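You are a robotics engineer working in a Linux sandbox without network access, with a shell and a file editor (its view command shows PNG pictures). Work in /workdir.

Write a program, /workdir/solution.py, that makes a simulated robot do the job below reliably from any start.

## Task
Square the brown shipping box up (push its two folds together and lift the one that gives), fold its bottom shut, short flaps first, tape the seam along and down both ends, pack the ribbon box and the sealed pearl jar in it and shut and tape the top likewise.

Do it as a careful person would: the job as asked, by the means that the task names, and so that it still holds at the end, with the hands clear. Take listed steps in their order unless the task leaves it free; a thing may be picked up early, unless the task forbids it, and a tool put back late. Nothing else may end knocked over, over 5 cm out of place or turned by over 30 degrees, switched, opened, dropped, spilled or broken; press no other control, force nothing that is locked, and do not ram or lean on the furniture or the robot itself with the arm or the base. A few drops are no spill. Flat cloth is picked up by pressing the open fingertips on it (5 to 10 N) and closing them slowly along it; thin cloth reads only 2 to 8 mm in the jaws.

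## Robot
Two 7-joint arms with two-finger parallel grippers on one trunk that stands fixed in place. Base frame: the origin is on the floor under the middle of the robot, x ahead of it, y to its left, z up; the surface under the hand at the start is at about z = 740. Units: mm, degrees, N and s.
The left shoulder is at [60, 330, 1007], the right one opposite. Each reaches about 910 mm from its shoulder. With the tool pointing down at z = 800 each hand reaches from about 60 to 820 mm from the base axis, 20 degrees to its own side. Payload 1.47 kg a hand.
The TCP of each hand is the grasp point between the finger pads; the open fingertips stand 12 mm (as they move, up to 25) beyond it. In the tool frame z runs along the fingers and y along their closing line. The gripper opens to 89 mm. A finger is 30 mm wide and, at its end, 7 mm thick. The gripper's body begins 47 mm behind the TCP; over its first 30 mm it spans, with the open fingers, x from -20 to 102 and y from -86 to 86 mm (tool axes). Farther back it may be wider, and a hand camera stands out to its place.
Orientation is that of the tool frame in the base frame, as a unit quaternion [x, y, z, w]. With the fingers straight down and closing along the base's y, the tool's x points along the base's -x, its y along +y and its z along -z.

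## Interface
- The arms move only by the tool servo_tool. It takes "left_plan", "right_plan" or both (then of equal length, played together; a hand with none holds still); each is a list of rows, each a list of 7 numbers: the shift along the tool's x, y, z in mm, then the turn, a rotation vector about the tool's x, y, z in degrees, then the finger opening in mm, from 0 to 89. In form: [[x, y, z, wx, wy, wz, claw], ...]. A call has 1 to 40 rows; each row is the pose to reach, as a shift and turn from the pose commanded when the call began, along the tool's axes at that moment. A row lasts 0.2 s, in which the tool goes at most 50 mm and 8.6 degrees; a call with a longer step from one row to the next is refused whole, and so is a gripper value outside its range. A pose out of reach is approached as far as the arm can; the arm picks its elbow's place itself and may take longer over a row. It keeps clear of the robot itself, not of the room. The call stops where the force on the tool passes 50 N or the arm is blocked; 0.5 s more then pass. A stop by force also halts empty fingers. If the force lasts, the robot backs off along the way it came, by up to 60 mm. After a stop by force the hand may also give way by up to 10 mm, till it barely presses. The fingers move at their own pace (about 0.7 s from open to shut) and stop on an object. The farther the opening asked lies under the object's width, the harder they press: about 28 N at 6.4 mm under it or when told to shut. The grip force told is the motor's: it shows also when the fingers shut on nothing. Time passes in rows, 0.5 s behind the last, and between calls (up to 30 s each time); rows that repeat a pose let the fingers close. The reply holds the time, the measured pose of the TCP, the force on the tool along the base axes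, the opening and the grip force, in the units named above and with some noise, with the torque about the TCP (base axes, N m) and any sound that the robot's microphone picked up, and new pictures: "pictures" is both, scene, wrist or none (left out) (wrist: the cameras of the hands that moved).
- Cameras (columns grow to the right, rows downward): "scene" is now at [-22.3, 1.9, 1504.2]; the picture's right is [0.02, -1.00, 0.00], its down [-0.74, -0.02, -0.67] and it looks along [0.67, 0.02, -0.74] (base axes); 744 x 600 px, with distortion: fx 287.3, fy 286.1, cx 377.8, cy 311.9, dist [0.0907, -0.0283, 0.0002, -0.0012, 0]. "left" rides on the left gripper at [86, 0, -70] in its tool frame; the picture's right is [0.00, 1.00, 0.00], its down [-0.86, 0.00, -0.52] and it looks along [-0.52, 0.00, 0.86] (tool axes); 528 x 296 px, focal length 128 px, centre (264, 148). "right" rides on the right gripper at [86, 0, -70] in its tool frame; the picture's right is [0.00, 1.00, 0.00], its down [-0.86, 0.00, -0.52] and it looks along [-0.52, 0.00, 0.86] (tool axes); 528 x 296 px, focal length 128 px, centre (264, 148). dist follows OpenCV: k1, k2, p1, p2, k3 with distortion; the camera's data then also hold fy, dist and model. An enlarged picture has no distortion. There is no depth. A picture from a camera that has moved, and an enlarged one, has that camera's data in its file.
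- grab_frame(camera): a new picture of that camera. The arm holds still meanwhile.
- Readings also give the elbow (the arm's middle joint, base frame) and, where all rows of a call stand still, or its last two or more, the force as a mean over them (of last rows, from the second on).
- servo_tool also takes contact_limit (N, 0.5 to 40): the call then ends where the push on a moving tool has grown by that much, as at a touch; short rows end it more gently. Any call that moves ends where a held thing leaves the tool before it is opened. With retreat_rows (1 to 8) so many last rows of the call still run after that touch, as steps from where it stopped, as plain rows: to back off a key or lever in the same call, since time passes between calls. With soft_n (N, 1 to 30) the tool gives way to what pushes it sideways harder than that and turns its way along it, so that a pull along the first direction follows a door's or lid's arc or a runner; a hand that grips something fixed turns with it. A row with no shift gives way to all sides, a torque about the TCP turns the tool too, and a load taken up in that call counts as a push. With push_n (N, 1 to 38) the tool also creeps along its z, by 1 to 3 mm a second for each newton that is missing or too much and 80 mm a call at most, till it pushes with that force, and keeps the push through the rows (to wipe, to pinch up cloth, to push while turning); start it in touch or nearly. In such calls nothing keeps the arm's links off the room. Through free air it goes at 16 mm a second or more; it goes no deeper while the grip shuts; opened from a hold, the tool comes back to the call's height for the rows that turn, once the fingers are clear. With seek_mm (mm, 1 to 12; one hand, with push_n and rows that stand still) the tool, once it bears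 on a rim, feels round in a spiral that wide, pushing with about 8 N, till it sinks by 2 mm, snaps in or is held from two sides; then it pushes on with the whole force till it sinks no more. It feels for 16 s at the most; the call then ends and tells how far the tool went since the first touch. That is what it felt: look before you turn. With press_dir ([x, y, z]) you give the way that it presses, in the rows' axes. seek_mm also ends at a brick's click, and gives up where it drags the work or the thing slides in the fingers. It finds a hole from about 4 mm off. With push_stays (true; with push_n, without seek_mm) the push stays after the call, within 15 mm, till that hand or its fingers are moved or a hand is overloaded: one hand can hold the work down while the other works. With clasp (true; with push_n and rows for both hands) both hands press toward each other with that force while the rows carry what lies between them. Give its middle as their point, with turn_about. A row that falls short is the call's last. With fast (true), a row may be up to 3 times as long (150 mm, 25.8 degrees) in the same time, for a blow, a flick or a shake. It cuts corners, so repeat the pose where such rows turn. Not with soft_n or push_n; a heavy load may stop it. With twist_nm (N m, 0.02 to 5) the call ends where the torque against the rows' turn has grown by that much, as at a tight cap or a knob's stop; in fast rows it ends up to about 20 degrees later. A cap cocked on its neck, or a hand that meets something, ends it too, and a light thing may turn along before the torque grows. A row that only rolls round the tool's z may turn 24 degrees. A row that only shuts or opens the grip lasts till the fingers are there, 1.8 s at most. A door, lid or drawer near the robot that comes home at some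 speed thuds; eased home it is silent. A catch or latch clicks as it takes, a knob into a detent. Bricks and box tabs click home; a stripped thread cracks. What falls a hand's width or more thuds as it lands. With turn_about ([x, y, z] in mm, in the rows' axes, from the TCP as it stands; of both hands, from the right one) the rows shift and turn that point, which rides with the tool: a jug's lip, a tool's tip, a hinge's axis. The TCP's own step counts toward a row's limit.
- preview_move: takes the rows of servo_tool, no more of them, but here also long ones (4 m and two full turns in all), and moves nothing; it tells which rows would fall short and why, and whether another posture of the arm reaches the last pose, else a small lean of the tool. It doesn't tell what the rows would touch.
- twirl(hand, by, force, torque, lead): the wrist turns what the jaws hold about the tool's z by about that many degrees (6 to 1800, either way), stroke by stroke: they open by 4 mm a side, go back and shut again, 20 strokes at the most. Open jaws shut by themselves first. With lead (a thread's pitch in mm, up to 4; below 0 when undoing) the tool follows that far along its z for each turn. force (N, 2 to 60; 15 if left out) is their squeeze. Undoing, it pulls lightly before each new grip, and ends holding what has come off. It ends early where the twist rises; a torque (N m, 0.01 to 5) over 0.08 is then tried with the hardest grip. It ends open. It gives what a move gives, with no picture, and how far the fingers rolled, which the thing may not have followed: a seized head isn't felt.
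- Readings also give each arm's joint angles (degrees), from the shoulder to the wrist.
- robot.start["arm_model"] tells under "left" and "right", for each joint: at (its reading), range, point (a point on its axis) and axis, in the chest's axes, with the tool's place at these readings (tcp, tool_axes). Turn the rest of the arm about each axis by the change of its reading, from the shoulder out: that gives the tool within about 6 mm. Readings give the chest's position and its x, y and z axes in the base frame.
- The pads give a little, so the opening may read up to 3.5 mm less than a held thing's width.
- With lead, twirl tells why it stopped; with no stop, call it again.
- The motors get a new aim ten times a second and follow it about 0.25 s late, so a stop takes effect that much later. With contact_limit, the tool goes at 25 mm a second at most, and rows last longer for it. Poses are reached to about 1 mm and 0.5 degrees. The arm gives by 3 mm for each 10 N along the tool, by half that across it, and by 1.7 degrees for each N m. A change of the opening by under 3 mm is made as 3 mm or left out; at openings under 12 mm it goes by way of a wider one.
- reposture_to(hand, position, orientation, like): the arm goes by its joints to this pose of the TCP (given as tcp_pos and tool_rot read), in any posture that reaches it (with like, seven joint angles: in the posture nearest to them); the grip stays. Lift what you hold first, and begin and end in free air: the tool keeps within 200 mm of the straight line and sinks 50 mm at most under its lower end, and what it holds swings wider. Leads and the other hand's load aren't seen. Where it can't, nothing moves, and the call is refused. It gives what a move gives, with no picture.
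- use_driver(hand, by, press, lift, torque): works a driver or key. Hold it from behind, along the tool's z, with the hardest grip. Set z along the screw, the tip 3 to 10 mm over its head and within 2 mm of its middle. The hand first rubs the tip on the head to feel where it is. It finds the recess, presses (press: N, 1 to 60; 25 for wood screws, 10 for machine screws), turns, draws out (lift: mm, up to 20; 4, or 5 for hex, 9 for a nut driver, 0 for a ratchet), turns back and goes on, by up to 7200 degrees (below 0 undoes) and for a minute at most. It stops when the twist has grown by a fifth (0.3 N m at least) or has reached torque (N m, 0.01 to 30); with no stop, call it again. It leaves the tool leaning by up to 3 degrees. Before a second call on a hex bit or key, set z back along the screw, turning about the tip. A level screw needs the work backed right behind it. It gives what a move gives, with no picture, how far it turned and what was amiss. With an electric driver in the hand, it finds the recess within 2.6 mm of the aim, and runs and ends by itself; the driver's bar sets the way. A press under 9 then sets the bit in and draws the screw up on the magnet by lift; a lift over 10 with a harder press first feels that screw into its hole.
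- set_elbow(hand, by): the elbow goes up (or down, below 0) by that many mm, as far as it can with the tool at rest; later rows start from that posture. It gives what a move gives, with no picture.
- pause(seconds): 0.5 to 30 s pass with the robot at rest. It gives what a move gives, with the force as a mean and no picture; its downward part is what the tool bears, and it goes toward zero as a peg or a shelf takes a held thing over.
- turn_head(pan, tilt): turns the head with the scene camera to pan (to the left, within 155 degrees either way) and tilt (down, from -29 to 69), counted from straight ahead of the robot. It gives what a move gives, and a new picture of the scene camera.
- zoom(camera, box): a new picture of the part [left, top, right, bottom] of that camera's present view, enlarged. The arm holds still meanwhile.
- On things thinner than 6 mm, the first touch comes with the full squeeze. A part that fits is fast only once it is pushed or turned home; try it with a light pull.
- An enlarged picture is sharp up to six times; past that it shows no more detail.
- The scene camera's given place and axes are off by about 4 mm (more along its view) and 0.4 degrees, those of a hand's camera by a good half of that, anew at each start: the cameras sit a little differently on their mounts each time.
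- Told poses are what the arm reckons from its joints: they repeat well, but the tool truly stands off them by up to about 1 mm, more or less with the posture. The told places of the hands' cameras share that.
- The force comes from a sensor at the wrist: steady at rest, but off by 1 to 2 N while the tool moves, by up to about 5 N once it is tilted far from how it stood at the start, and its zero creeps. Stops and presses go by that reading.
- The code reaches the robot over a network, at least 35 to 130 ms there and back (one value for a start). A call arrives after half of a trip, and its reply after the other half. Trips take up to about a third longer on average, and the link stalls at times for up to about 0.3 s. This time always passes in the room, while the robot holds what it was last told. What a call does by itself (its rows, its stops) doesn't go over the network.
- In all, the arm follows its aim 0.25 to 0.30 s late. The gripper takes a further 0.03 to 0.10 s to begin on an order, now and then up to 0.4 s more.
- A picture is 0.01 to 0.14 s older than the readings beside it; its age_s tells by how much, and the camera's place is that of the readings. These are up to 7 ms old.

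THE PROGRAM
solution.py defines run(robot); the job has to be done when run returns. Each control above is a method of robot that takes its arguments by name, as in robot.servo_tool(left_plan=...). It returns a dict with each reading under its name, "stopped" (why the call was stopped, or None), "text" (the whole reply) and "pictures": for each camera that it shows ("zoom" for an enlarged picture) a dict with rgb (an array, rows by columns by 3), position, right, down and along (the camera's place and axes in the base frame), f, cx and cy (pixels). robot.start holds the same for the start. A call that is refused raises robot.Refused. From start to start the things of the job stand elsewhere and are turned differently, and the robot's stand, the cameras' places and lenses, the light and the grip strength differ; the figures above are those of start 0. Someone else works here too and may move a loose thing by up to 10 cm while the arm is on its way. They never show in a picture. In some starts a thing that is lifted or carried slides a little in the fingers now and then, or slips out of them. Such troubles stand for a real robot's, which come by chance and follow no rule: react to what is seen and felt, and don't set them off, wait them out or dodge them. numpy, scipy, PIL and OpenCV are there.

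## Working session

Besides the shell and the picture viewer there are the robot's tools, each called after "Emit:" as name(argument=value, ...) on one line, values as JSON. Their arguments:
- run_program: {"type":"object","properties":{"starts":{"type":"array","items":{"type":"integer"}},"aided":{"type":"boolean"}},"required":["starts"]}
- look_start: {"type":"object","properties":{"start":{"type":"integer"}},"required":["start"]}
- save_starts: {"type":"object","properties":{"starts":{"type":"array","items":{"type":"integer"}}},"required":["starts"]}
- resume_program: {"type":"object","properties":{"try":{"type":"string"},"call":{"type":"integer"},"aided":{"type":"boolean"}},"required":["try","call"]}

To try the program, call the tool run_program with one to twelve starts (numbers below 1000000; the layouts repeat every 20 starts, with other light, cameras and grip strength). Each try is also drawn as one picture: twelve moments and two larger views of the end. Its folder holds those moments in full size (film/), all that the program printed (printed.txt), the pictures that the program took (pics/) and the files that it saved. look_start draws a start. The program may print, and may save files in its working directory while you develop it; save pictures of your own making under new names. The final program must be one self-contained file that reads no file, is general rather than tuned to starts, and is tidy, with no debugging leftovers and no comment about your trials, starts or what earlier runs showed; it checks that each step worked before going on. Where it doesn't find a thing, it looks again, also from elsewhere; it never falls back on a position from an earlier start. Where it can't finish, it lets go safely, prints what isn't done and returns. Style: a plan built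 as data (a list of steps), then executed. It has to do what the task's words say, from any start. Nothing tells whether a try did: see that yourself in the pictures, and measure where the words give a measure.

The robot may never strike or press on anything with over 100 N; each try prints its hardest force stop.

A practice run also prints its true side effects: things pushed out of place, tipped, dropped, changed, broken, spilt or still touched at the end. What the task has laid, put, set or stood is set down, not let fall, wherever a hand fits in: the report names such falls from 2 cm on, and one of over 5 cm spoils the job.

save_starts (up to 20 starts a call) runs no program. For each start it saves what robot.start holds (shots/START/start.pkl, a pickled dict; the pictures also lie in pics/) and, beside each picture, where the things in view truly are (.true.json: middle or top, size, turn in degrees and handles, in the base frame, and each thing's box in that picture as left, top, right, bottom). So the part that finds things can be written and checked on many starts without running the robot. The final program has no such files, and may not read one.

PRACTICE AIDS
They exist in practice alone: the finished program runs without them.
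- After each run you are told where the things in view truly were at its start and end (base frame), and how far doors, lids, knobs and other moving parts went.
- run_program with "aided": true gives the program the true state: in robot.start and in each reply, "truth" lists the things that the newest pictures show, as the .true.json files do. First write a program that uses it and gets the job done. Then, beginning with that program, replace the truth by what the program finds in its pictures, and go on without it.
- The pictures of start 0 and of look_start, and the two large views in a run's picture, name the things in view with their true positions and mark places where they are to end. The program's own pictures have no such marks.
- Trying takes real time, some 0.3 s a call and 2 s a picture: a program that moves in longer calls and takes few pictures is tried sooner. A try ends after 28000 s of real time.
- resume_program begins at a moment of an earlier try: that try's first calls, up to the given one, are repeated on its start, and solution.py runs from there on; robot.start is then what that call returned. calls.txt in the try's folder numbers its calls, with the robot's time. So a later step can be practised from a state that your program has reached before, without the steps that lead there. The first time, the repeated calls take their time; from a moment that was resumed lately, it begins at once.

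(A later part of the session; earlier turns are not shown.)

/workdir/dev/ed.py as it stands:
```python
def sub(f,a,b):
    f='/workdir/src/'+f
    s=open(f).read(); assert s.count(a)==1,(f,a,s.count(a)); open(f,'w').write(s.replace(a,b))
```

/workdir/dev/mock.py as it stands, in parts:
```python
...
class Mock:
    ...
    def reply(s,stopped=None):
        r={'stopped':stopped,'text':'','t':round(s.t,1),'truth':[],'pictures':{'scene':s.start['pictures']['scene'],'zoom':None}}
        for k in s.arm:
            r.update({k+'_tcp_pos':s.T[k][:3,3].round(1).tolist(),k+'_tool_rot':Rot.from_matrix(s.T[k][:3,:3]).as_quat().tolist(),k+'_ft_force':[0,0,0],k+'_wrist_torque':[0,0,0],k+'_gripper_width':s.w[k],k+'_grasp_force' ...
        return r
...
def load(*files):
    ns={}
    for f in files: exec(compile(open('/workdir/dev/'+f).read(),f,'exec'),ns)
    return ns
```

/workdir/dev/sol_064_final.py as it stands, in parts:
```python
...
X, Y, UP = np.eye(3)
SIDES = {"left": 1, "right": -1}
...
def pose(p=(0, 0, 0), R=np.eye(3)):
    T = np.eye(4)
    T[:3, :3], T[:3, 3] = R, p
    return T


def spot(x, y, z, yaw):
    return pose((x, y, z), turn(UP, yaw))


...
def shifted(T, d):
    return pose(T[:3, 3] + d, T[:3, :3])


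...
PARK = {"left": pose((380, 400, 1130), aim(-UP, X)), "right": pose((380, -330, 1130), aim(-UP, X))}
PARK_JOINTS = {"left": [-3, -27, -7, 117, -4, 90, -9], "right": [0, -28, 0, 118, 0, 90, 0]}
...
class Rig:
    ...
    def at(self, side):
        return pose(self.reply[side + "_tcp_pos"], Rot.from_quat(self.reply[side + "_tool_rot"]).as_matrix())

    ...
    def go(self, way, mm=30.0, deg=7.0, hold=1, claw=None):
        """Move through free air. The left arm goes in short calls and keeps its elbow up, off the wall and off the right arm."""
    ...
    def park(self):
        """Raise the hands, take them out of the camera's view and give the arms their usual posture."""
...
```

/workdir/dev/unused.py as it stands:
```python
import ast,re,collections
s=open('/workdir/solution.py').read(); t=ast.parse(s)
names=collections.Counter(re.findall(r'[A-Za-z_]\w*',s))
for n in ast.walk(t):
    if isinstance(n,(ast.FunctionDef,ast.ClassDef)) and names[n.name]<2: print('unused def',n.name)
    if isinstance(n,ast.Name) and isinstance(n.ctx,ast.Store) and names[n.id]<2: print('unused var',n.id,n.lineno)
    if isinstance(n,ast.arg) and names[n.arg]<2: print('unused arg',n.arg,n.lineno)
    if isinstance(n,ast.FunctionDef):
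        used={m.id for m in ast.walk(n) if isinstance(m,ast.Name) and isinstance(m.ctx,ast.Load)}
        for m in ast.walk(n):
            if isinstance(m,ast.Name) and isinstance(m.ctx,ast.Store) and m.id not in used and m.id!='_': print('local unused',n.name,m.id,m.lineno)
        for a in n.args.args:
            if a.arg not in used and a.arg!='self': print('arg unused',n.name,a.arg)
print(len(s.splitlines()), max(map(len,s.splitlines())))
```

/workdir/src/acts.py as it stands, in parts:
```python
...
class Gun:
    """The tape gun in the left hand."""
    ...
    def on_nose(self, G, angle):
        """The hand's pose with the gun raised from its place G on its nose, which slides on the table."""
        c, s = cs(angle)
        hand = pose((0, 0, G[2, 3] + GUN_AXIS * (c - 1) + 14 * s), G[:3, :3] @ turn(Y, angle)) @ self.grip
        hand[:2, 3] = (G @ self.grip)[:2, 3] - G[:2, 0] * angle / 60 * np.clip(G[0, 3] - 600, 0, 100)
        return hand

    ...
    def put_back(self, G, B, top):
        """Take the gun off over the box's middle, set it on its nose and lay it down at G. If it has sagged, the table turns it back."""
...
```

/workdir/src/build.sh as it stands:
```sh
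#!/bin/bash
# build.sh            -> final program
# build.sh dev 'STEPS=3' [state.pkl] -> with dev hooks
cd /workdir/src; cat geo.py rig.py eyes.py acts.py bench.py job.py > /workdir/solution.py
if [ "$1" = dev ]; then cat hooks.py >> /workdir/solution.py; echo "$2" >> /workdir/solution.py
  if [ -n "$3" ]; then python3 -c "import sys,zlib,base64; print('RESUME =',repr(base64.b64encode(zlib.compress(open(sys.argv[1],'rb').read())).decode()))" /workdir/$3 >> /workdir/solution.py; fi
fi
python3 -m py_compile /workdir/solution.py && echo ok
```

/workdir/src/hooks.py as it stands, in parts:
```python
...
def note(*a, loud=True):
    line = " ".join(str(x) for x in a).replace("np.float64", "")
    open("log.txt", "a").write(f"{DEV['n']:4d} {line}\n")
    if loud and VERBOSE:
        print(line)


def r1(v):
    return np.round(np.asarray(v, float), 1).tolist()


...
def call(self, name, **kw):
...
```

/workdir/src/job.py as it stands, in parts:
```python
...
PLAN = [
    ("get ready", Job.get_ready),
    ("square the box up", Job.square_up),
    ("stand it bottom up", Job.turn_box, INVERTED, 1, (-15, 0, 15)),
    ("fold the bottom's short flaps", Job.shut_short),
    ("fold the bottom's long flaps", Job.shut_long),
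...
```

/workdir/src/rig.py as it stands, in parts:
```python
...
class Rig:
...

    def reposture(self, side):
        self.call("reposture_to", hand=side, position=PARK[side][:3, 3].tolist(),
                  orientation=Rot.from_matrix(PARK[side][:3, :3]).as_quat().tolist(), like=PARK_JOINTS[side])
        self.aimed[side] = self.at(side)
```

Emit:
resume_program(try="064_start147", call=486)

```text
start 147: the program ran to its end; ended at 907 s after 12 calls; force stops 0; side effects: none; picture: runs/066_start147/film.png
truly, at the start (base frame, mm): brown shipping box middle [378.0, 149.0, 742.0], turned -12.0 degrees; ribbon box middle [707.0, -98.0, 764.0], turned 5.0 degrees; brown shipping box inside top [366.0, 95.0, 813.0], turned -12.0 degrees; sealed pearl jar middle [415.0, -107.0, 771.0], turned 12.0 degrees; brown shipping box front top flap middle [398.0, 243.0, 742.0], turned to 0.0 degrees (shut 90.0, open 0.0); brown shipping box back top flap middle [535.0, 214.0, 751.0], turned to 0.0 degrees (shut 90.0, open 0.0); brown shipping box left top flap middle [368.0, 245.0, 748.0], turned to 0.0 degrees (shut 90.0, open 0.0); red tape gun middle [486.0, 460.0, 769.0], turned -16.0 degrees; brown shipping box back wall middle [515.0, 120.0, 751.0], turned to 178.0 degrees (shut 90.0, open 0.0); brown shipping box left wall middle [348.0, 155.0, 748.0], turned to 2.0 degrees (shut 90.0, open 0.0); brown shipping box left bottom flap middle [329.0, 65.0, 748.0], turned to 0.0 degrees (shut 90.0, open 0.0); brown shipping box front bottom flap middle [358.0, 55.0, 742.0], turned to 0.0 degrees (shut 90.0, open 0.0); brown shipping box back bottom flap middle [494.0, 25.0, 751.0], turned to 0.0 degrees (shut 90.0, open 0.0); yarn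 peg middle [445.0, -415.0, 789.0], turned 90.0 degrees; yarn peg middle [395.0, -415.0, 789.0], turned 90.0 degrees; yarn peg middle [495.0, -415.0, 789.0], turned 90.0 degrees
truly, at the end (base frame, mm): brown shipping box middle [443.0, 186.0, 802.0], turned -2.0 degrees; red tape gun middle [488.0, 457.0, 769.0], turned -16.0 degrees; brown shipping box back top flap middle [445.0, 78.0, 863.0], turned to 90.4 degrees (shut 90.0, open 0.0); brown shipping box back wall middle [444.0, 42.0, 802.0], turned to 92.8 degrees (shut 90.0, open 0.0); brown shipping box left top flap middle [377.0, 118.0, 859.0], turned to 90.2 degrees (shut 90.0, open 0.0); brown shipping box left wall middle [342.0, 118.0, 802.0], turned to 87.2 degrees (shut 90.0, open 0.0); brown shipping box front top flap middle [442.0, 150.0, 863.0], turned to 90.3 degrees (shut 90.0, open 0.0); yarn peg middle [395.0, -415.0, 789.0], turned 90.0 degrees; yarn peg middle [445.0, -415.0, 789.0], turned 90.0 degrees; yarn peg middle [495.0, -415.0, 789.0], turned 90.0 degrees; leaflet middle [795.0, 215.0, 873.0], turned -88.0 degrees; yarn peg middle [545.0, -415.0, 789.0], turned 90.0 degrees; peg block middle [470.0, -442.0, 752.0], turned -90.0 degrees; swift spindle middle [415.0, -467.0, 790.0], turned 90.0 degrees
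truly, parts that move: brown shipping box front top flap turns from 90 (shut) to 0 (open) degrees: 0 at the start, 0 to 90.3 on the way, 90.3 at the end; brown shipping box back top flap turns from 90 (shut) to 0 (open) degrees: 0 at the start, 0 to 90.4 on the way, 90.4 at the end; brown shipping box left top flap turns from 90 (shut) to 0 (open) degrees: 0 at the start, 0 to 90.2 on the way, 90.2 at the end; brown shipping box back wall turns from 90 (shut) to 0 (open) degrees: 178 at the start, 92.8 to 178 on the way, 92.8 at the end; brown shipping box left wall turns from 90 (shut) to 0 (open) degrees: 2 at the start, 2 to 87.2 on the way, 87.2 at the end; brown shipping box left bottom flap turns from 90 (shut) to 0 (open) degrees: 0 at the start, 0 to 0 on the way, 0 at the end; brown shipping box front bottom flap turns from 90 (shut) to 0 (open) degrees: 0 at the start, 0 to 0 on the way, 0 at the end; brown shipping box back bottom flap turns from 90 (shut) to 0 (open) degrees: 0 at the start, 0 to 0 on the way, 0 at the end
The box is packed and taped.
```

```bash
cd /workdir && cut -c1-200 runs/066_start147/log.txt | sed 's/F\[[^]]*\]//' | head -12; cat > src/x8.py <<'EOF'
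def exp(job):
    rig = job.rig; rig.claw = {"left": 0, "right": 80}
    B, top = spot(444, 114, 740, -2), 128
    gun = Gun.__new__(Gun); gun.rig, gun.eyes, gun.slip, gun.weights = rig, job.eyes, np.zeros(4), {}
    gun.check_grip = lambda *a: None
    G = spot(486, 460, 769, -16) @ pose((142, -50.5, 0))
    over = shifted(rig.aimed["left"], UP * 29); beside = shifted(over, Y * 140)
    with suppress(Failed):
        rig.go([{"left": T} for T in (over, beside, shifted(gun.on_nose(G, 60), 40 * UP))], 20, 6)
    for k in range(3):
        rig.aimed = {side: rig.at(side) for side in SIDES}
        try:
            rig.park(); note("parked"); break
        except Failed as e:
            note("park:", e, r1(rig.reply["left_joint angles"]), r1(rig.at("left")[:3, 3]))
    R = Rot.from_matrix(PARK["left"][:3, :3]).as_quat().tolist()
    for p in ((480, 400, 1130), (380, 300, 1200), (480, 300, 1200), (550, 330, 1100), (380, 400, 1250)):
        try:
            rig.call("reposture_to", hand="left", position=list(p), orientation=R, like=PARK_JOINTS["left"])
            note("ok", p, r1(rig.reply["left_joint angles"])); break
        except Failed as e:
            note("no", p, e)
    note([j for j in rig.robot.start.get("arm_model", {}).get("left", {}).get("range", [])])
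PLAN[:] = [("exp", exp)]
TRIES = 1
EOF
src/build.sh dev "$(cat src/x8.py)"; python3 -c "
import pickle
print(pickle.load(open('/workdir/shots/0/start.pkl','rb'))['arm_model']['left']['range'])"
```

```text
   0 == 0 exp t=882
   0 joints [6.3, 44.0, -14.1, 77.1, 86.9, 103.2, 111.0] [658.1, 107.7, 1014.3] [85.6, -0.8, 139.2]
   1     put_back:806 l[575, 111, 1073]  w22.0     | [10, 21, -15, 102, 82, 98, 90, 'e', 211, 318, 1263]
   2     put_back:806 l[449, 115, 1113]  w22.0     | [11, -10, -14, 131, 77, 89, 64, 'e', 63, 342, 1304]
   3     put_back:806 l[454, 246, 1113]  w22.0    heard: snap | [2, -2, -25, 122, 67, 107, 60, 'e', 96, 352, 1302]
   4     put_back:806 l[448, 300, 1074]  w22.0     | [-1, 21, -27, 95, 52, 131, 36, 'e', 210, 356, 1263]
   5     put_back:806 l[443, 356, 1036]  w22.0     | [-4, 34, -21, 74, 28, 139, 12, 'e', 264, 361, 1222]
   6     put_back:806 l[436, 410, 997]  w22.0     | [0, 33, -14, 75, 1, 130, -13, 'e', 263, 344, 1224]
   7     put_back:806 l[431, 454, 966]  w22.0     | [3, 24, -11, 92, -16, 111, -25, 'e', 226, 331, 1254]
   8     put_back:808 l[432, 456, 941]  w22.0     | [3, 26, -11, 94, -15, 108, -24, 'e', 233, 333, 1249]
   9     put_back:809 l[431, 454, 920]  w22.0   stopped in row 13 (left hand): the force on the tool changed by as much as was asked; the commanded pose now lies on the row's line, a
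  10     put_back:814 l[440, 453, 771]  w22.0     | [-8, 7, -9, 149, 19, 17, -51, 'e', 146, 351, 1291]
ok
[[-175.0, 175.0], [-116.0, 118.0], [-175.0, 175.0], [-3.0, 181.0], [-175.0, 175.0], [-95.0, 178.0], [-175.0, 175.0]]
```

Emit:
resume_program(try="064_start147", call=486)

```text
start 147: the program ran to its end; ended at 898 s after 16 calls; force stops 0; side effects: tape gun is still touched; picture: runs/067_start147/film.png
truly, at the start (base frame, mm): brown shipping box middle [378.0, 149.0, 742.0], turned -12.0 degrees; ribbon box middle [707.0, -98.0, 764.0], turned 5.0 degrees; brown shipping box inside top [366.0, 95.0, 813.0], turned -12.0 degrees; sealed pearl jar middle [415.0, -107.0, 771.0], turned 12.0 degrees; brown shipping box front top flap middle [398.0, 243.0, 742.0], turned to 0.0 degrees (shut 90.0, open 0.0); brown shipping box back top flap middle [535.0, 214.0, 751.0], turned to 0.0 degrees (shut 90.0, open 0.0); brown shipping box left top flap middle [368.0, 245.0, 748.0], turned to 0.0 degrees (shut 90.0, open 0.0); red tape gun middle [486.0, 460.0, 769.0], turned -16.0 degrees; brown shipping box back wall middle [515.0, 120.0, 751.0], turned to 178.0 degrees (shut 90.0, open 0.0); brown shipping box left wall middle [348.0, 155.0, 748.0], turned to 2.0 degrees (shut 90.0, open 0.0); brown shipping box left bottom flap middle [329.0, 65.0, 748.0], turned to 0.0 degrees (shut 90.0, open 0.0); brown shipping box front bottom flap middle [358.0, 55.0, 742.0], turned to 0.0 degrees (shut 90.0, open 0.0); brown shipping box back bottom flap middle [494.0, 25.0, 751.0], turned to 0.0 degrees (shut 90.0, open 0.0); yarn peg middle [445.0, -415.0, 789.0], turned 90.0 degrees; yarn peg middle [395.0, -415.0, 789.0], turned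 90.0 degrees; yarn peg middle [495.0, -415.0, 789.0], turned 90.0 degrees
truly, at the end (base frame, mm): brown shipping box middle [443.0, 186.0, 802.0], turned -2.0 degrees; red tape gun middle [425.0, 418.0, 1122.0], turned 0.0 degrees; yarn peg middle [395.0, -415.0, 789.0], turned 90.0 degrees; yarn peg middle [445.0, -415.0, 789.0], turned 90.0 degrees; yarn peg middle [495.0, -415.0, 789.0], turned 90.0 degrees; brown shipping box front top flap middle [442.0, 150.0, 863.0], turned to 90.3 degrees (shut 90.0, open 0.0); swift spindle middle [415.0, -467.0, 790.0], turned 90.0 degrees; yarn peg middle [545.0, -415.0, 789.0], turned 90.0 degrees; brown shipping box left top flap middle [377.0, 118.0, 859.0], turned to 90.2 degrees (shut 90.0, open 0.0); bearing ring middle [475.0, -467.0, 768.0], turned 90.0 degrees; peg block middle [470.0, -442.0, 752.0], turned -90.0 degrees; bearing ring middle [535.0, -467.0, 768.0], turned 90.0 degrees; brown shipping box right top flap middle [510.0, 110.0, 859.0], turned to 91.0 degrees (shut 90.0, open 0.0); brown shipping box back top flap middle [445.0, 78.0, 863.0], turned to 90.4 degrees (shut 90.0, open 0.0); brown shipping box left wall middle [342.0, 118.0, 802.0], turned to 87.2 degrees (shut 90.0, open 0.0); upper foot middle [450.0, -565.0, 753.0], turned -2.0 degrees
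truly, parts that move: brown shipping box front top flap turns from 90 (shut) to 0 (open) degrees: 0 at the start, 0 to 90.3 on the way, 90.3 at the end; brown shipping box back top flap turns from 90 (shut) to 0 (open) degrees: 0 at the start, 0 to 90.4 on the way, 90.4 at the end; brown shipping box left top flap turns from 90 (shut) to 0 (open) degrees: 0 at the start, 0 to 90.2 on the way, 90.2 at the end; brown shipping box back wall turns from 90 (shut) to 0 (open) degrees: 178 at the start, 92.8 to 178 on the way, 92.8 at the end; brown shipping box left wall turns from 90 (shut) to 0 (open) degrees: 2 at the start, 2 to 87.2 on the way, 87.2 at the end; brown shipping box left bottom flap turns from 90 (shut) to 0 (open) degrees: 0 at the start, 0 to 0 on the way, 0 at the end; brown shipping box front bottom flap turns from 90 (shut) to 0 (open) degrees: 0 at the start, 0 to 0 on the way, 0 at the end; brown shipping box back bottom flap turns from 90 (shut) to 0 (open) degrees: 0 at the start, 0 to 0 on the way, 0 at the end
The box is packed and taped.
```

```bash
cd /workdir && cut -c1-260 runs/067_start147/log.txt | sed 's/F\[[^]]*\]//g' | tail -22
```

```text
   0 == 0 exp t=882
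   1     exp:1621 l[658, 187, 1043]  w22.0    heard: snap | [-2, 44, -15, 73, 84, 111, 113, 'e', 300, 350, 1182]
   2     exp:1621 l[627, 276, 1032]  w22.0  E=408   | [-14, 61, -11, 46, 80, 132, 108, 'e', 331, 408, 1104]
   3     exp:1621 l[607, 294, 1026]  w22.0  E=428   | [-19, 78, -4, 18, 81, 140, 114, 'e', 341, 428, 1018]
   4     exp:1621 l[604, 295, 1025]  w22.0  E=426   | [-18, 75, -4, 22, 79, 140, 111, 'e', 340, 427, 1031]
   5     exp:1621 l[581, 295, 1029]  w22.0  E=421   | [-19, 76, 5, 20, 70, 144, 107, 'e', 342, 422, 1027]
   6     exp:1621 l[566, 291, 1034]  w22.0  E=417   | [-18, 75, 3, 20, 69, 147, 103, 'e', 344, 417, 1031]
   7     park:208 l[563, 290, 1048]  w22.0 r[380, -56, 1050]  w79.9  E=414   | [-19, 74, 16, 20, 60, 146, 105, 'e', 344, 414, 1038] [23, -12, 16, 116, 3, 76, 40, 'e', 44, -322, 1304]
   8     park:210 l[381, 401, 1131]  w22.0 r[380, -330, 1130]  w79.9  E=584   | [-92, 67, 138, 110, -46, 121, 41, 'e', 87, 585, 1158] [12, -30, -8, 117, -4, 92, 5, 'e', -35, -359, 1288]
   8 park: reposture_to was refused: it found no way there; nothing moved [-91.8, 67.0, 138.0, 110.1, -45.7, 120.8, 41.3] [380.6, 400.9, 1130.9]
   8 park: reposture_to was refused: it found no way there; nothing moved [-91.8, 67.0, 138.0, 110.1, -45.7, 120.8, 41.3] [380.6, 400.9, 1130.9]
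   8 park: reposture_to was refused: it found no way there; nothing moved [-91.8, 67.0, 138.0, 110.1, -45.7, 120.8, 41.3] [380.6, 400.9, 1130.9]
   8 no (480, 400, 1130) reposture_to was refused: it found no way there; nothing moved
   8 no (380, 300, 1200) reposture_to was refused: it found no way there; nothing moved
   8 no (480, 300, 1200) reposture_to was refused: it found no way there; nothing moved
   8 no (550, 330, 1100) reposture_to was refused: it found no way there; nothing moved
   8 no (380, 400, 1250) reposture_to was refused: it found no way there; nothing moved
   8 [[-175.0, 175.0], [-116.0, 118.0], [-175.0, 175.0], [-3.0, 181.0], [-175.0, 175.0], [-95.0, 178.0], [-175.0, 175.0]]
```

```bash
cd /workdir && cat > /tmp/e5.py <<'EOF'
from ed import sub
sub("rig.py", '''    def reposture(self, side):
        self.call("reposture_to", hand=side, position=PARK[side][:3, 3].tolist(),
                  orientation=Rot.from_matrix(PARK[side][:3, :3]).as_quat().tolist(), like=PARK_JOINTS[side])
        self.aimed[side] = self.at(side)
''', '''    def reposture(self, side):
        """Take the arm to its parking place by its joints; where it finds no way, raise its elbow first."""
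        goal = dict(position=PARK[side][:3, 3].tolist(), orientation=Rot.from_matrix(PARK[side][:3, :3]).as_quat().tolist(), like=PARK_JOINTS[side])
        try:
            self.call("reposture_to", hand=side, **goal)
        except Failed:
            self.call("set_elbow", hand=side, by=200)
            self.call("reposture_to", hand=side, **goal)
        self.aimed[side] = self.at(side)
''')
sub("x8.py", '''    for p in ((480, 400, 1130), (380, 300, 1200), (480, 300, 1200), (550, 330, 1100), (380, 400, 1250)):
''', '''    note("joints", r1(rig.reply["left_joint angles"]))
    try:
        rig.aimed = {side: rig.at(side) for side in SIDES}
        gun.put_back(G, B, top); rig.park(); note("put back and parked", r1(rig.reply["left_joint angles"]))
    except Failed as e:
        note("second:", e)
    for p in ():
''')
EOF
dev/py /tmp/e5.py; src/build.sh dev "$(cat src/x8.py)"
```

```text
ok
```

Emit:
resume_program(try="064_start147", call=486)

```text
start 147: the program ran to its end; ended at 933 s after 30 calls; force stops 0; side effects: none; picture: runs/068_start147/film.png
truly, at the start (base frame, mm): brown shipping box middle [378.0, 149.0, 742.0], turned -12.0 degrees; ribbon box middle [707.0, -98.0, 764.0], turned 5.0 degrees; brown shipping box inside top [366.0, 95.0, 813.0], turned -12.0 degrees; sealed pearl jar middle [415.0, -107.0, 771.0], turned 12.0 degrees; brown shipping box front top flap middle [398.0, 243.0, 742.0], turned to 0.0 degrees (shut 90.0, open 0.0); brown shipping box back top flap middle [535.0, 214.0, 751.0], turned to 0.0 degrees (shut 90.0, open 0.0); brown shipping box left top flap middle [368.0, 245.0, 748.0], turned to 0.0 degrees (shut 90.0, open 0.0); red tape gun middle [486.0, 460.0, 769.0], turned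 -16.0 degrees; brown shipping box back wall middle [515.0, 120.0, 751.0], turned to 178.0 degrees (shut 90.0, open 0.0); brown shipping box left wall middle [348.0, 155.0, 748.0], turned to 2.0 degrees (shut 90.0, open 0.0); brown shipping box left bottom flap middle [329.0, 65.0, 748.0], turned to 0.0 degrees (shut 90.0, open 0.0); brown shipping box front bottom flap middle [358.0, 55.0, 742.0], turned to 0.0 degrees (shut 90.0, open 0.0); brown shipping box back bottom flap middle [494.0, 25.0, 751.0], turned to 0.0 degrees (shut 90.0, open 0.0); yarn peg middle [445.0, -415.0, 789.0], turned 90.0 degrees; yarn peg middle [395.0, -415.0, 789.0], turned 90.0 degrees; yarn peg middle [495.0, -415.0, 789.0], turned 90.0 degrees
truly, at the end (base frame, mm): brown shipping box middle [443.0, 186.0, 802.0], turned -2.0 degrees; yarn peg middle [395.0, -415.0, 789.0], turned 90.0 degrees; yarn peg middle [445.0, -415.0, 789.0], turned 90.0 degrees; yarn peg middle [495.0, -415.0, 789.0], turned 90.0 degrees; brown shipping box front top flap middle [442.0, 150.0, 863.0], turned to 90.3 degrees (shut 90.0, open 0.0); swift spindle middle [415.0, -467.0, 790.0], turned 90.0 degrees; yarn peg middle [545.0, -415.0, 789.0], turned 90.0 degrees; red tape gun middle [489.0, 456.0, 769.0], turned -16.0 degrees; brown shipping box left top flap middle [377.0, 118.0, 859.0], turned to 90.2 degrees (shut 90.0, open 0.0); bearing ring middle [475.0, -467.0, 768.0], turned 90.0 degrees; peg block middle [470.0, -442.0, 752.0], turned -90.0 degrees; bearing ring middle [535.0, -467.0, 768.0], turned 90.0 degrees; brown shipping box right top flap middle [510.0, 110.0, 859.0], turned to 91.0 degrees (shut 90.0, open 0.0); brown shipping box back top flap middle [445.0, 78.0, 863.0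], turned to 90.4 degrees (shut 90.0, open 0.0); brown shipping box left wall middle [342.0, 118.0, 802.0], turned to 87.2 degrees (shut 90.0, open 0.0); upper foot middle [450.0, -565.0, 753.0], turned -2.0 degrees
truly, parts that move: brown shipping box front top flap turns from 90 (shut) to 0 (open) degrees: 0 at the start, 0 to 90.3 on the way, 90.3 at the end; brown shipping box back top flap turns from 90 (shut) to 0 (open) degrees: 0 at the start, 0 to 90.4 on the way, 90.4 at the end; brown shipping box left top flap turns from 90 (shut) to 0 (open) degrees: 0 at the start, 0 to 90.2 on the way, 90.2 at the end; brown shipping box back wall turns from 90 (shut) to 0 (open) degrees: 178 at the start, 92.8 to 178 on the way, 92.8 at the end; brown shipping box left wall turns from 90 (shut) to 0 (open) degrees: 2 at the start, 2 to 87.2 on the way, 87.2 at the end; brown shipping box left bottom flap turns from 90 (shut) to 0 (open) degrees: 0 at the start, 0 to 0 on the way, 0 at the end; brown shipping box front bottom flap turns from 90 (shut) to 0 (open) degrees: 0 at the start, 0 to 0 on the way, 0 at the end; brown shipping box back bottom flap turns from 90 (shut) to 0 (open) degrees: 0 at the start, 0 to 0 on the way, 0 at the end
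The box is packed and taped.
```

```bash
cd /workdir && cut -c1-200 runs/068_start147/log.txt | sed 's/F\[[^]]*\]//g' | sed -n 8,18p; tail -3 runs/068_start147/log.txt | cut -c1-200; src/build.sh; python3 dev/unused.py; cp solution.py dev/sol_069_final.py
```

```text
   7     park:208 l[564, 290, 1049]  w22.0 r[379, -56, 1050]  w79.9  E=416   | [-21, 73, 22, 22, 53, 144, 105, 'e', 342, 416, 1045] [23, -12, 16, 116, 3, 76, 40, 'e
   8     park:210 l[550, 296, 1054]  w22.0 r[379, -90, 1059]  w79.9  E=409   | [-21, 73, 29, 19, 43, 146, 101, 'e', 343, 410, 1050] [22, -16, 13, 118, 4, 78, 35, 'e
   9     set_elbow  ['park:213', 'reposture:222']  ('E=411', 30, [-21, 72, 30, 20, 42, 146, 101], None)
   9 park: reposture_to was refused: it found no way there; nothing moved [-21.2, 72.5, 29.8, 20.3, 42.5, 145.9, 100.7] [550.0, 296.3, 1053.0]
  10     park:208 l[550, 296, 1053]  w22.0 r[379, -90, 1060]  w79.9  E=411   | [-21, 72, 30, 21, 42, 146, 101, 'e', 342, 412, 1053] [22, -16, 13, 118, 4, 78, 36, 'e
  11     park:210 l[380, 401, 1130]  w22.0 r[381, -330, 1131]  w79.9     | [-54, -33, 28, 116, 15, 94, -29, 'e', 10, 219, 1279] [12, -29, -8, 117, -4, 92, 4, 'e', -
  12     reposture_to  ['park:213', 'reposture:220']  
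  12 parked
  12 joints [-3.2, -27.9, -6.6, 116.3, -3.0, 91.4, -9.1]
  13     put_back:811 l[399, 362, 1126]  w22.0     | [-5, -11, -9, 102, 12, 107, 7, 'e', 53, 337, 1304]
  14     put_back:811 l[422, 315, 1121]  w22.0     | [-8, 0, -12, 98, 34, 116, 29, 'e', 110, 349, 1300]
  28     reposture_to  ['park:213', 'reposture:220']  
  28 put back and parked [-3.0, -27.8, -6.5, 116.1, -3.2, 91.5, -9.0]
  28 [[-175.0, 175.0], [-116.0, 118.0], [-175.0, 175.0], [-3.0, 181.0], [-175.0, 175.0], [-95.0, 178.0], [-175.0, 175.0]]
ok
unused def run
1476 158
```

Emit:
run_program(starts=[152,153,154,155,156,157,158,159,163,166,167,169])

```text
start 152: the program ran to its end; ended at 896 s after 477 calls; force stops 0; side effects: none; picture: runs/069_start152/film.png
truly, at the start (base frame, mm): ribbon box middle [578.0, -273.0, 764.0], turned 82.0 degrees; brown shipping box inside top [365.0, 108.0, 813.0], turned -103.0 degrees; sealed pearl jar middle [357.0, -218.0, 771.0], turned -153.0 degrees; brown shipping box back top flap middle [482.0, -62.0, 751.0], turned to 0.0 degrees (shut 90.0, open 0.0); brown shipping box left wall middle [425.0, 125.0, 748.0], turned to 2.0 degrees (shut 90.0, open 0.0); brown shipping box right wall middle [381.0, -70.0, 744.0], turned to 2.0 degrees (shut 90.0, open 0.0); brown shipping box left top flap middle [515.0, 105.0, 748.0], turned to 0.0 degrees (shut 90.0, open 0.0); brown shipping box back wall middle [388.0, -40.0, 751.0], turned to 178.0 degrees (shut 90.0, open 0.0); brown shipping box left bottom flap middle [335.0, 146.0, 748.0], turned to 0.0 degrees (shut 90.0, open 0.0); brown shipping box front top flap middle [512.0, 75.0, 742.0], turned to 0.0 degrees (shut 90.0, open 0.0); red tape gun middle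 [498.0, 286.0, 769.0], turned 0.0 degrees; brown shipping box front bottom flap middle [324.0, 117.0, 742.0], turned to 0.0 degrees (shut 90.0, open 0.0); brown shipping box back bottom flap middle [294.0, -19.0, 751.0], turned to 0.0 degrees (shut 90.0, open 0.0); leaflet middle [789.0, -56.0, 873.0], turned -88.0 degrees; yarn peg middle [495.0, -565.0, 789.0], turned 90.0 degrees; yarn peg middle [445.0, -565.0, 789.0], turned 90.0 degrees
truly, at the end (base frame, mm): brown shipping box middle [443.0, 140.0, 802.0], turned -2.0 degrees; brown shipping box front top flap middle [442.0, 104.0, 863.0], turned to 90.3 degrees (shut 90.0, open 0.0); red tape gun middle [501.0, 278.0, 769.0], turned -3.0 degrees; yarn peg middle [395.0, -565.0, 789.0], turned 90.0 degrees; yarn peg middle [445.0, -565.0, 789.0], turned 90.0 degrees; yarn peg middle [495.0, -565.0, 789.0], turned 90.0 degrees; brown shipping box left top flap middle [378.0, 71.0, 859.0], turned to 90.2 degrees (shut 90.0, open 0.0); yarn peg middle [545.0, -565.0, 789.0], turned 90.0 degrees
truly, parts that move: brown shipping box back top flap turns from 90 (shut) to 0 (open) degrees: 0 at the start, -104.4 to 90.4 on the way, 90.4 at the end; brown shipping box left wall turns from 90 (shut) to 0 (open) degrees: 2 at the start, 2 to 135 on the way, 87.2 at the end; brown shipping box right wall turns from 90 (shut) to 0 (open) degrees: 2 at the start, 2 to 88.8 on the way, 87.2 at the end; brown shipping box left top flap turns from 90 (shut) to 0 (open) degrees: 0 at the start, 0 to 164 on the way, 90.2 at the end; brown shipping box back wall turns from 90 (shut) to 0 (open) degrees: 178 at the start, 45 to 178 on the way, 92.8 at the end; brown shipping box left bottom flap turns from 90 (shut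) to 0 (open) degrees: 0 at the start, 0 to 168.9 on the way, 89.7 at the end; brown shipping box front top flap turns from 90 (shut) to 0 (open) degrees: 0 at the start, -108.7 to 90.4 on the way, 90.3 at the end; brown shipping box front bottom flap turns from 90 (shut) to 0 (open) degrees: 0 at the start, 0 to 90.3 on the way, 90 at the end
The box is packed and taped.

start 153: the program ran to its end; ended at 835 s after 466 calls; force stops 0; side effects: none; picture: runs/069_start153/film.png
truly, at the start (base frame, mm): ribbon box middle [563.0, -239.0, 764.0], turned 23.0 degrees; brown shipping box inside top [457.0, 176.0, 813.0], turned -78.0 degrees; sealed pearl jar middle [472.0, -137.0, 771.0], turned -84.0 degrees; brown shipping box left wall middle [503.0, 217.0, 748.0], turned to 2.0 degrees (shut 90.0, open 0.0); brown shipping box left bottom flap middle [413.0, 197.0, 748.0], turned to 0.0 degrees (shut 90.0, open 0.0); brown shipping box front bottom flap middle [416.0, 167.0, 742.0], turned to 0.0 degrees (shut 90.0, open 0.0); brown shipping box left top flap middle [594.0, 237.0, 748.0], turned to 0.0 degrees (shut 90.0, open 0.0); brown shipping box front top flap middle [604.0, 208.0, 742.0], turned to 0.0 degrees (shut 90.0, open 0.0); brown shipping box back bottom flap middle [446.0, 30.0, 751.0], turned to 0.0 degrees (shut 90.0, open 0.0); brown shipping box back wall middle [540.0, 51.0, 751.0], turned to 178.0 degrees (shut 90.0, open 0.0); brown shipping box back top flap middle [634.0, 72.0, 751.0], turned to 0.0 degrees (shut 90.0, open 0.0); leaflet middle [770.0, 135.0, 873.0], turned -84.0 degrees; red tape gun middle [578.0, 472.0, 769.0], turned -8.0 degrees; yarn peg middle [445.0, -415.0, 789.0], turned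 90.0 degrees; yarn peg middle [495.0, -415.0, 789.0], turned 90.0 degrees; yarn peg middle [545.0, -415.0, 789.0], turned 90.0 degrees
truly, at the end (base frame, mm): brown shipping box middle [425.0, 178.0, 802.0], turned 1.0 degrees; yarn peg middle [445.0, -415.0, 789.0], turned 90.0 degrees; yarn peg middle [495.0, -415.0, 789.0], turned 90.0 degrees; brown shipping box front top flap middle [425.0, 142.0, 863.0], turned to 90.3 degrees (shut 90.0, open 0.0); swift spindle middle [465.0, -467.0, 790.0], turned 90.0 degrees; yarn peg middle [545.0, -415.0, 789.0], turned 90.0 degrees; brown shipping box left top flap middle [363.0, 107.0, 859.0], turned to 90.1 degrees (shut 90.0, open 0.0); yarn peg middle [595.0, -415.0, 789.0], turned 90.0 degrees; bearing ring middle [525.0, -467.0, 768.0], turned 90.0 degrees; brown shipping box right top flap middle [496.0, 106.0, 859.0], turned to 90.5 degrees (shut 90.0, open 0.0); peg block middle [520.0, -442.0, 752.0], turned -90.0 degrees; brown shipping box back top flap middle [433.0, 70.0, 863.0], turned to 90.3 degrees (shut 90.0, open 0.0); red tape gun middle [578.0, 465.0, 769.0], turned -9.0 degrees; bearing ring middle [585.0, -467.0, 768.0], turned 90.0 degrees; brown shipping box left wall middle [328.0, 104.0, 802.0], turned to 87.2 degrees (shut 90.0, open 0.0)
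truly, parts that move: brown shipping box left wall turns from 90 (shut) to 0 (open) degrees: 2 at the start, 2 to 135 on the way, 87.2 at the end; brown shipping box left bottom flap turns from 90 (shut) to 0 (open) degrees: 0 at the start, 0 to 169 on the way, 89.7 at the end; brown shipping box front bottom flap turns from 90 (shut) to 0 (open) degrees: 0 at the start, 0 to 90.5 on the way, 90 at the end; brown shipping box left top flap turns from 90 (shut) to 0 (open) degrees: 0 at the start, 0 to 164.1 on the way, 90.1 at the end; brown shipping box front top flap turns from 90 (shut) to 0 (open) degrees: 0 at the start, -110.3 to 90.4 on the way, 90.3 at the end; brown shipping box back bottom flap turns from 90 (shut) to 0 (open) degrees: 0 at the start, 0 to 90.5 on the way, 90 at the end; brown shipping box back wall turns from 90 (shut) to 0 (open) degrees: 178 at the start, 45 to 178 on the way, 92.8 at the end; brown shipping box back top flap turns from 90 (shut) to 0 (open) degrees: 0 at the start, -106.8 to 90.4 on the way, 90.3 at the end
The box is packed and taped.

start 154: the program ran to its end; ended at 877 s after 489 calls; force stops 0; side effects: none; picture: runs/069_start154/film.png
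truly, at the start (base frame, mm): ribbon box middle [575.0, -194.0, 764.0], turned 160.0 degrees; brown shipping box inside top [308.0, 120.0, 813.0], turned -75.0 degrees; sealed pearl jar middle [296.0, -224.0, 771.0], turned 61.0 degrees; red tape gun middle [464.0, 413.0, 769.0], turned -27.0 degrees; brown shipping box back wall middle [397.0, -2.0, 751.0], turned to 178.0 degrees (shut 90.0, open 0.0); brown shipping box back top flap middle [490.0, 23.0, 751.0], turned to 0.0 degrees (shut 90.0, open 0.0); brown shipping box back bottom flap middle [304.0, -26.0, 751.0], turned to 0.0 degrees (shut 90.0, open 0.0); brown shipping box left top flap middle [443.0, 186.0, 748.0], turned to 0.0 degrees (shut 90.0, open 0.0); brown shipping box front top flap middle [454.0, 158.0, 742.0], turned to 0.0 degrees (shut 90.0, open 0.0); leaflet middle [748.0, 71.0, 873.0], turned -92.0 degrees; brown shipping box left wall middle [354.0, 163.0, 748.0], turned to 2.0 degrees (shut 90.0, open 0.0); brown shipping box front bottom flap middle [268.0, 109.0, 742.0], turned to 0.0 degrees (shut 90.0, open 0.0); yarn peg middle [445.0, -465.0, 789.0], turned 90.0 degrees; yarn peg middle [495.0, -465.0, 789.0], turned 90.0 degrees; yarn peg middle [395.0, -465.0, 789.0], turned 90.0 degrees; brown shipping box left bottom flap middle [264.0, 139.0, 748.0], turned to 0.0 degrees (shut 90.0, open 0.0)
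truly, at the end (base frame, mm): brown shipping box middle [418.0, 137.0, 802.0], turned 0.0 degrees; yarn peg middle [395.0, -465.0, 789.0], turned 90.0 degrees; yarn peg middle [345.0, -465.0, 789.0], turned 90.0 degrees; yarn peg middle [445.0, -465.0, 789.0], turned 90.0 degrees; red tape gun middle [465.0, 411.0, 769.0], turned -29.0 degrees; yarn peg middle [495.0, -465.0, 789.0], turned 90.0 degrees; swift spindle middle [365.0, -517.0, 790.0], turned 90.0 degrees; brown shipping box front top flap middle [418.0, 102.0, 863.0], turned to 90.3 degrees (shut 90.0, open 0.0); bearing ring middle [425.0, -517.0, 768.0], turned 90.0 degrees; peg block middle [420.0, -493.0, 752.0], turned -90.0 degrees; bearing ring middle [485.0, -517.0, 768.0], turned 90.0 degrees; brown shipping box left top flap middle [354.0, 68.0, 859.0], turned to 90.2 degrees (shut 90.0, open 0.0); brown shipping box right top flap middle [487.0, 64.0, 859.0], turned to 90.6 degrees (shut 90.0, open 0.0)
truly, parts that move: brown shipping box back wall turns from 90 (shut) to 0 (open) degrees: 178 at the start, 45 to 178 on the way, 92.8 at the end; brown shipping box back top flap turns from 90 (shut) to 0 (open) degrees: 0 at the start, -107.3 to 90.4 on the way, 90.3 at the end; brown shipping box back bottom flap turns from 90 (shut) to 0 (open) degrees: 0 at the start, 0 to 90.4 on the way, 90 at the end; brown shipping box left top flap turns from 90 (shut) to 0 (open) degrees: 0 at the start, 0 to 164.8 on the way, 90.2 at the end; brown shipping box front top flap turns from 90 (shut) to 0 (open) degrees: 0 at the start, -109.3 to 90.4 on the way, 90.3 at the end; brown shipping box left wall turns from 90 (shut) to 0 (open) degrees: 2 at the start, 2 to 135 on the way, 87.2 at the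 end; brown shipping box front bottom flap turns from 90 (shut) to 0 (open) degrees: 0 at the start, 0 to 90.3 on the way, 90 at the end; brown shipping box left bottom flap turns from 90 (shut) to 0 (open) degrees: 0 at the start, 0 to 169.4 on the way, 89.7 at the end
tape the bottom: stopped in row 5 (left hand): the held thing left the tool; the commanded pose is now the measured one
The box is packed and taped.

start 155: the program ran to its end; ended at 935 s after 515 calls; force stops 0; side effects: none; picture: runs/069_start155/film.png
truly, at the start (base frame, mm): ribbon box middle [486.0, -239.0, 764.0], turned 160.0 degrees; brown shipping box inside top [333.0, 106.0, 813.0], turned -63.0 degrees; sealed pearl jar middle [391.0, -340.0, 771.0], turned -67.0 degrees; brown shipping box left top flap middle [451.0, 199.0, 748.0], turned to 0.0 degrees (shut 90.0, open 0.0); brown shipping box left wall middle [368.0, 157.0, 748.0], turned to 2.0 degrees (shut 90.0, open 0.0); brown shipping box front top flap middle [468.0, 174.0, 742.0], turned to 0.0 degrees (shut 90.0, open 0.0); brown shipping box back bottom flap middle [358.0, -38.0, 751.0], turned to 0.0 degrees (shut 90.0, open 0.0); brown shipping box back top flap middle [531.0, 49.0, 751.0], turned to 0.0 degrees (shut 90.0, open 0.0); red tape gun middle [401.0, 340.0, 769.0], turned -3.0 degrees; brown shipping box back wall middle [444.0, 5.0, 751.0], turned to 178.0 degrees (shut 90.0, open 0.0); brown shipping box left bottom flap middle [286.0, 116.0, 748.0], turned to 0.0 degrees (shut 90.0, open 0.0); brown shipping box front bottom flap middle [296.0, 87.0, 742.0], turned to 0.0 degrees (shut 90.0, open 0.0); leaflet middle [707.0, -49.0, 873.0], turned -92.0 degrees
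truly, at the end (base frame, mm): brown shipping box middle [391.0, 127.0, 802.0], turned -9.0 degrees; red tape gun middle [404.0, 335.0, 769.0], turned -5.0 degrees; yarn peg middle [395.0, -515.0, 789.0], turned 90.0 degrees; yarn peg middle [345.0, -515.0, 789.0], turned 90.0 degrees; yarn peg middle [445.0, -515.0, 789.0], turned 90.0 degrees; yarn peg middle [495.0, -515.0, 789.0], turned 90.0 degrees; brown shipping box front top flap middle [386.0, 92.0, 863.0], turned to 90.3 degrees (shut 90.0, open 0.0); swift spindle middle [365.0, -567.0, 790.0], turned 90.0 degrees; brown shipping box left top flap middle [318.0, 68.0, 859.0], turned to 90.5 degrees (shut 90.0, open 0.0); bearing ring middle [425.0, -567.0, 768.0], turned 90.0 degrees; peg block middle [420.0, -542.0, 752.0], turned -90.0 degrees; brown shipping box back top flap middle [380.0, 20.0, 863.0], turned to 90.4 degrees (shut 90.0, open 0.0); bearing ring middle [485.0, -567.0, 768.0], turned 90.0 degrees
truly, parts that move: brown shipping box left top flap turns from 90 (shut) to 0 (open) degrees: 0 at the start, 0 to 166.2 on the way, 90.5 at the end; brown shipping box left wall turns from 90 (shut) to 0 (open) degrees: 2 at the start, 2 to 135 on the way, 87.2 at the end; brown shipping box front top flap turns from 90 (shut) to 0 (open) degrees: 0 at the start, -106.7 to 90.4 on the way, 90.3 at the end; brown shipping box back bottom flap turns from 90 (shut) to 0 (open) degrees: 0 at the start, 0 to 90.6 on the way, 90 at the end; brown shipping box back top flap turns from 90 (shut) to 0 (open) degrees: 0 at the start, -110.7 to 90.4 on the way, 90.4 at the end; brown shipping box back wall turns from 90 (shut) to 0 (open) degrees: 178 at the start, 45 to 178 on the way, 92.8 at the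 end; brown shipping box left bottom flap turns from 90 (shut) to 0 (open) degrees: 0 at the start, 0 to 168.3 on the way, 89.7 at the end; brown shipping box front bottom flap turns from 90 (shut) to 0 (open) degrees: 0 at the start, 0 to 90.5 on the way, 90 at the end
pack the ribbon box: stopped in row 5 (right hand): the held thing left the tool; the commanded pose is now the measured one
The box is packed and taped.

start 156: the program ran to its end; ended at 858 s after 476 calls; force stops 0; side effects: none; picture: runs/069_start156/film.png
truly, at the start (base frame, mm): ribbon box middle [496.0, -120.0, 764.0], turned 36.0 degrees; brown shipping box inside top [309.0, 185.0, 813.0], turned -62.0 degrees; sealed pearl jar middle [639.0, -177.0, 771.0], turned -32.0 degrees; swift spindle middle [415.0, -467.0, 790.0], turned 90.0 degrees; yarn peg middle [395.0, -415.0, 789.0], turned 90.0 degrees; yarn peg middle [445.0, -415.0, 789.0], turned 90.0 degrees; brown shipping box left top flap middle [425.0, 280.0, 748.0], turned to 0.0 degrees (shut 90.0, open 0.0); brown shipping box left wall middle [343.0, 237.0, 748.0], turned to 2.0 degrees (shut 90.0, open 0.0); yarn peg middle [495.0, -415.0, 789.0], turned 90.0 degrees; bearing ring middle [475.0, -467.0, 768.0], turned 90.0 degrees; upper foot middle [450.0, -565.0, 753.0], turned -2.0 degrees; brown shipping box front top flap middle [442.0, 255.0, 742.0], turned to 0.0 degrees (shut 90.0, open 0.0); yarn peg middle [545.0, -415.0, 789.0], turned 90.0 degrees; bearing ring middle [535.0, -467.0, 768.0], turned 90.0 degrees; peg block middle [470.0, -442.0, 752.0], turned -90.0 degrees; brown shipping box back top flap middle [508.0, 131.0, 751.0], turned to 0.0 degrees (shut 90.0, open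 0.0)
truly, at the end (base frame, mm): brown shipping box middle [372.0, 190.0, 802.0], turned -12.0 degrees; yarn peg middle [395.0, -415.0, 789.0], turned 90.0 degrees; yarn peg middle [445.0, -415.0, 789.0], turned 90.0 degrees; brown shipping box front top flap middle [364.0, 156.0, 863.0], turned to 90.3 degrees (shut 90.0, open 0.0); yarn peg middle [495.0, -415.0, 789.0], turned 90.0 degrees; swift spindle middle [415.0, -467.0, 790.0], turned 90.0 degrees; yarn peg middle [545.0, -415.0, 789.0], turned 90.0 degrees; brown shipping box left top flap middle [295.0, 135.0, 859.0], turned to 90.5 degrees (shut 90.0, open 0.0); bearing ring middle [475.0, -467.0, 768.0], turned 90.0 degrees; brown shipping box right top flap middle [424.0, 104.0, 858.0], turned to 91.6 degrees (shut 90.0, open 0.0); peg block middle [470.0, -442.0, 752.0], turned -90.0 degrees; brown shipping box back top flap middle [355.0, 84.0, 863.0], turned to 90.4 degrees (shut 90.0, open 0.0); bearing ring middle [535.0, -467.0, 768.0], turned 90.0 degrees; red tape gun middle [568.0, 461.0, 769.0], turned -10.0 degrees; brown shipping box left wall middle [260.0, 141.0, 802.0], turned to 87.2 degrees (shut 90.0, open 0.0); upper foot middle [450.0, -565.0, 753.0], turned -2.0 degrees
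truly, parts that move: brown shipping box left top flap turns from 90 (shut) to 0 (open) degrees: 0 at the start, 0 to 166 on the way, 90.5 at the end; brown shipping box left wall turns from 90 (shut) to 0 (open) degrees: 2 at the start, 2 to 135 on the way, 87.2 at the end; brown shipping box front top flap turns from 90 (shut) to 0 (open) degrees: 0 at the start, -106.6 to 90.3 on the way, 90.3 at the end; brown shipping box back top flap turns from 90 (shut) to 0 (open) degrees: 0 at the start, -109.3 to 90.4 on the way, 90.4 at the end; brown shipping box left bottom flap turns from 90 (shut) to 0 (open) degrees: 0 at the start, 0 to 168.8 on the way, 89.7 at the end; brown shipping box front bottom flap turns from 90 (shut) to 0 (open) degrees: 0 at the start, 0 to 90.6 on the way, 90 at the end; brown shipping box back wall turns from 90 (shut) to 0 (open) degrees: 178 at the start, 45 to 178 on the way, 92.8 at the end; brown shipping box right bottom flap turns from 90 (shut) to 0 (open) degrees: -0 at the start, -0 to 164.7 on the way, 89.7 at the end
The box is packed and taped.

start 157: the program ran to its end; ended at 871 s after 486 calls; force stops 0; side effects: none; picture: runs/069_start157/film.png
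truly, at the start (base frame, mm): ribbon box middle [548.0, -294.0, 764.0], turned -20.0 degrees; brown shipping box inside top [377.0, 53.0, 813.0], turned -109.0 degrees; sealed pearl jar middle [273.0, -249.0, 771.0], turned -127.0 degrees; yarn peg middle [495.0, -515.0, 789.0], turned 90.0 degrees; yarn peg middle [445.0, -515.0, 789.0], turned 90.0 degrees; yarn peg middle [395.0, -515.0, 789.0], turned 90.0 degrees; brown shipping box left wall middle [439.0, 63.0, 748.0], turned to 2.0 degrees (shut 90.0, open 0.0); brown shipping box left bottom flap middle [352.0, 94.0, 748.0], turned to 0.0 degrees (shut 90.0, open 0.0); brown shipping box left top flap middle [526.0, 32.0, 748.0], turned to 0.0 degrees (shut 90.0, open 0.0); yarn peg middle [345.0, -515.0, 789.0], turned 90.0 degrees; brown shipping box front bottom flap middle [338.0, 67.0, 742.0], turned to 0.0 degrees (shut 90.0, open 0.0); bearing ring middle [485.0, -567.0, 768.0], turned 90.0 degrees; brown shipping box front top flap middle [520.0, 3.0, 742.0], turned to 0.0 degrees (shut 90.0, open 0.0); peg block middle [420.0, -542.0, 752.0], turned -90.0 degrees; bearing ring middle [425.0, -567.0, 768.0], turned 90.0 degrees; brown shipping box right top flap middle [460.0, -156.0, 744.0], turned to -0.0 degrees (shut 90.0, open 0.0)
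truly, at the end (base frame, mm): brown shipping box middle [443.0, 139.0, 802.0], turned -2.0 degrees; yarn peg middle [395.0, -515.0, 789.0], turned 90.0 degrees; yarn peg middle [345.0, -515.0, 789.0], turned 90.0 degrees; red tape gun middle [473.0, 315.0, 769.0], turned -16.0 degrees; yarn peg middle [445.0, -515.0, 789.0], turned 90.0 degrees; yarn peg middle [495.0, -515.0, 789.0], turned 90.0 degrees; brown shipping box front top flap middle [442.0, 103.0, 863.0], turned to 90.3 degrees (shut 90.0, open 0.0); swift spindle middle [365.0, -567.0, 790.0], turned 90.0 degrees; brown shipping box left top flap middle [377.0, 71.0, 859.0], turned to 90.4 degrees (shut 90.0, open 0.0); bearing ring middle [425.0, -567.0, 768.0], turned 90.0 degrees; peg block middle [420.0, -542.0, 752.0], turned -90.0 degrees; bearing ring middle [485.0, -567.0, 768.0], turned 90.0 degrees
truly, parts that move: brown shipping box left wall turns from 90 (shut) to 0 (open) degrees: 2 at the start, 2 to 135 on the way, 87.2 at the end; brown shipping box left bottom flap turns from 90 (shut) to 0 (open) degrees: 0 at the start, 0 to 168.2 on the way, 89.7 at the end; brown shipping box left top flap turns from 90 (shut) to 0 (open) degrees: 0 at the start, 0 to 165.3 on the way, 90.4 at the end; brown shipping box front bottom flap turns from 90 (shut) to 0 (open) degrees: 0 at the start, 0 to 90.3 on the way, 90 at the end; brown shipping box front top flap turns from 90 (shut) to 0 (open) degrees: 0 at the start, -110.6 to 90.4 on the way, 90.3 at the end; brown shipping box right top flap turns from 90 (shut) to 0 (open) degrees: -0 at the start, -0 to 91.5 on the way, 91.4 at the end; brown shipping box back top flap turns from 90 (shut) to 0 (open) degrees: 0 at the start, -105.8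 to 90.4 on the way, 90.4 at the end; brown shipping box right wall turns from 90 (shut) to 0 (open) degrees: 2 at the start, 2 to 135 on the way, 87.2 at the end
tape the top: the gun has slipped
The box is packed and taped.

start 158: the program ran to its end; ended at 893 s after 482 calls; force stops 0; side effects: none; picture: runs/069_start158/film.png
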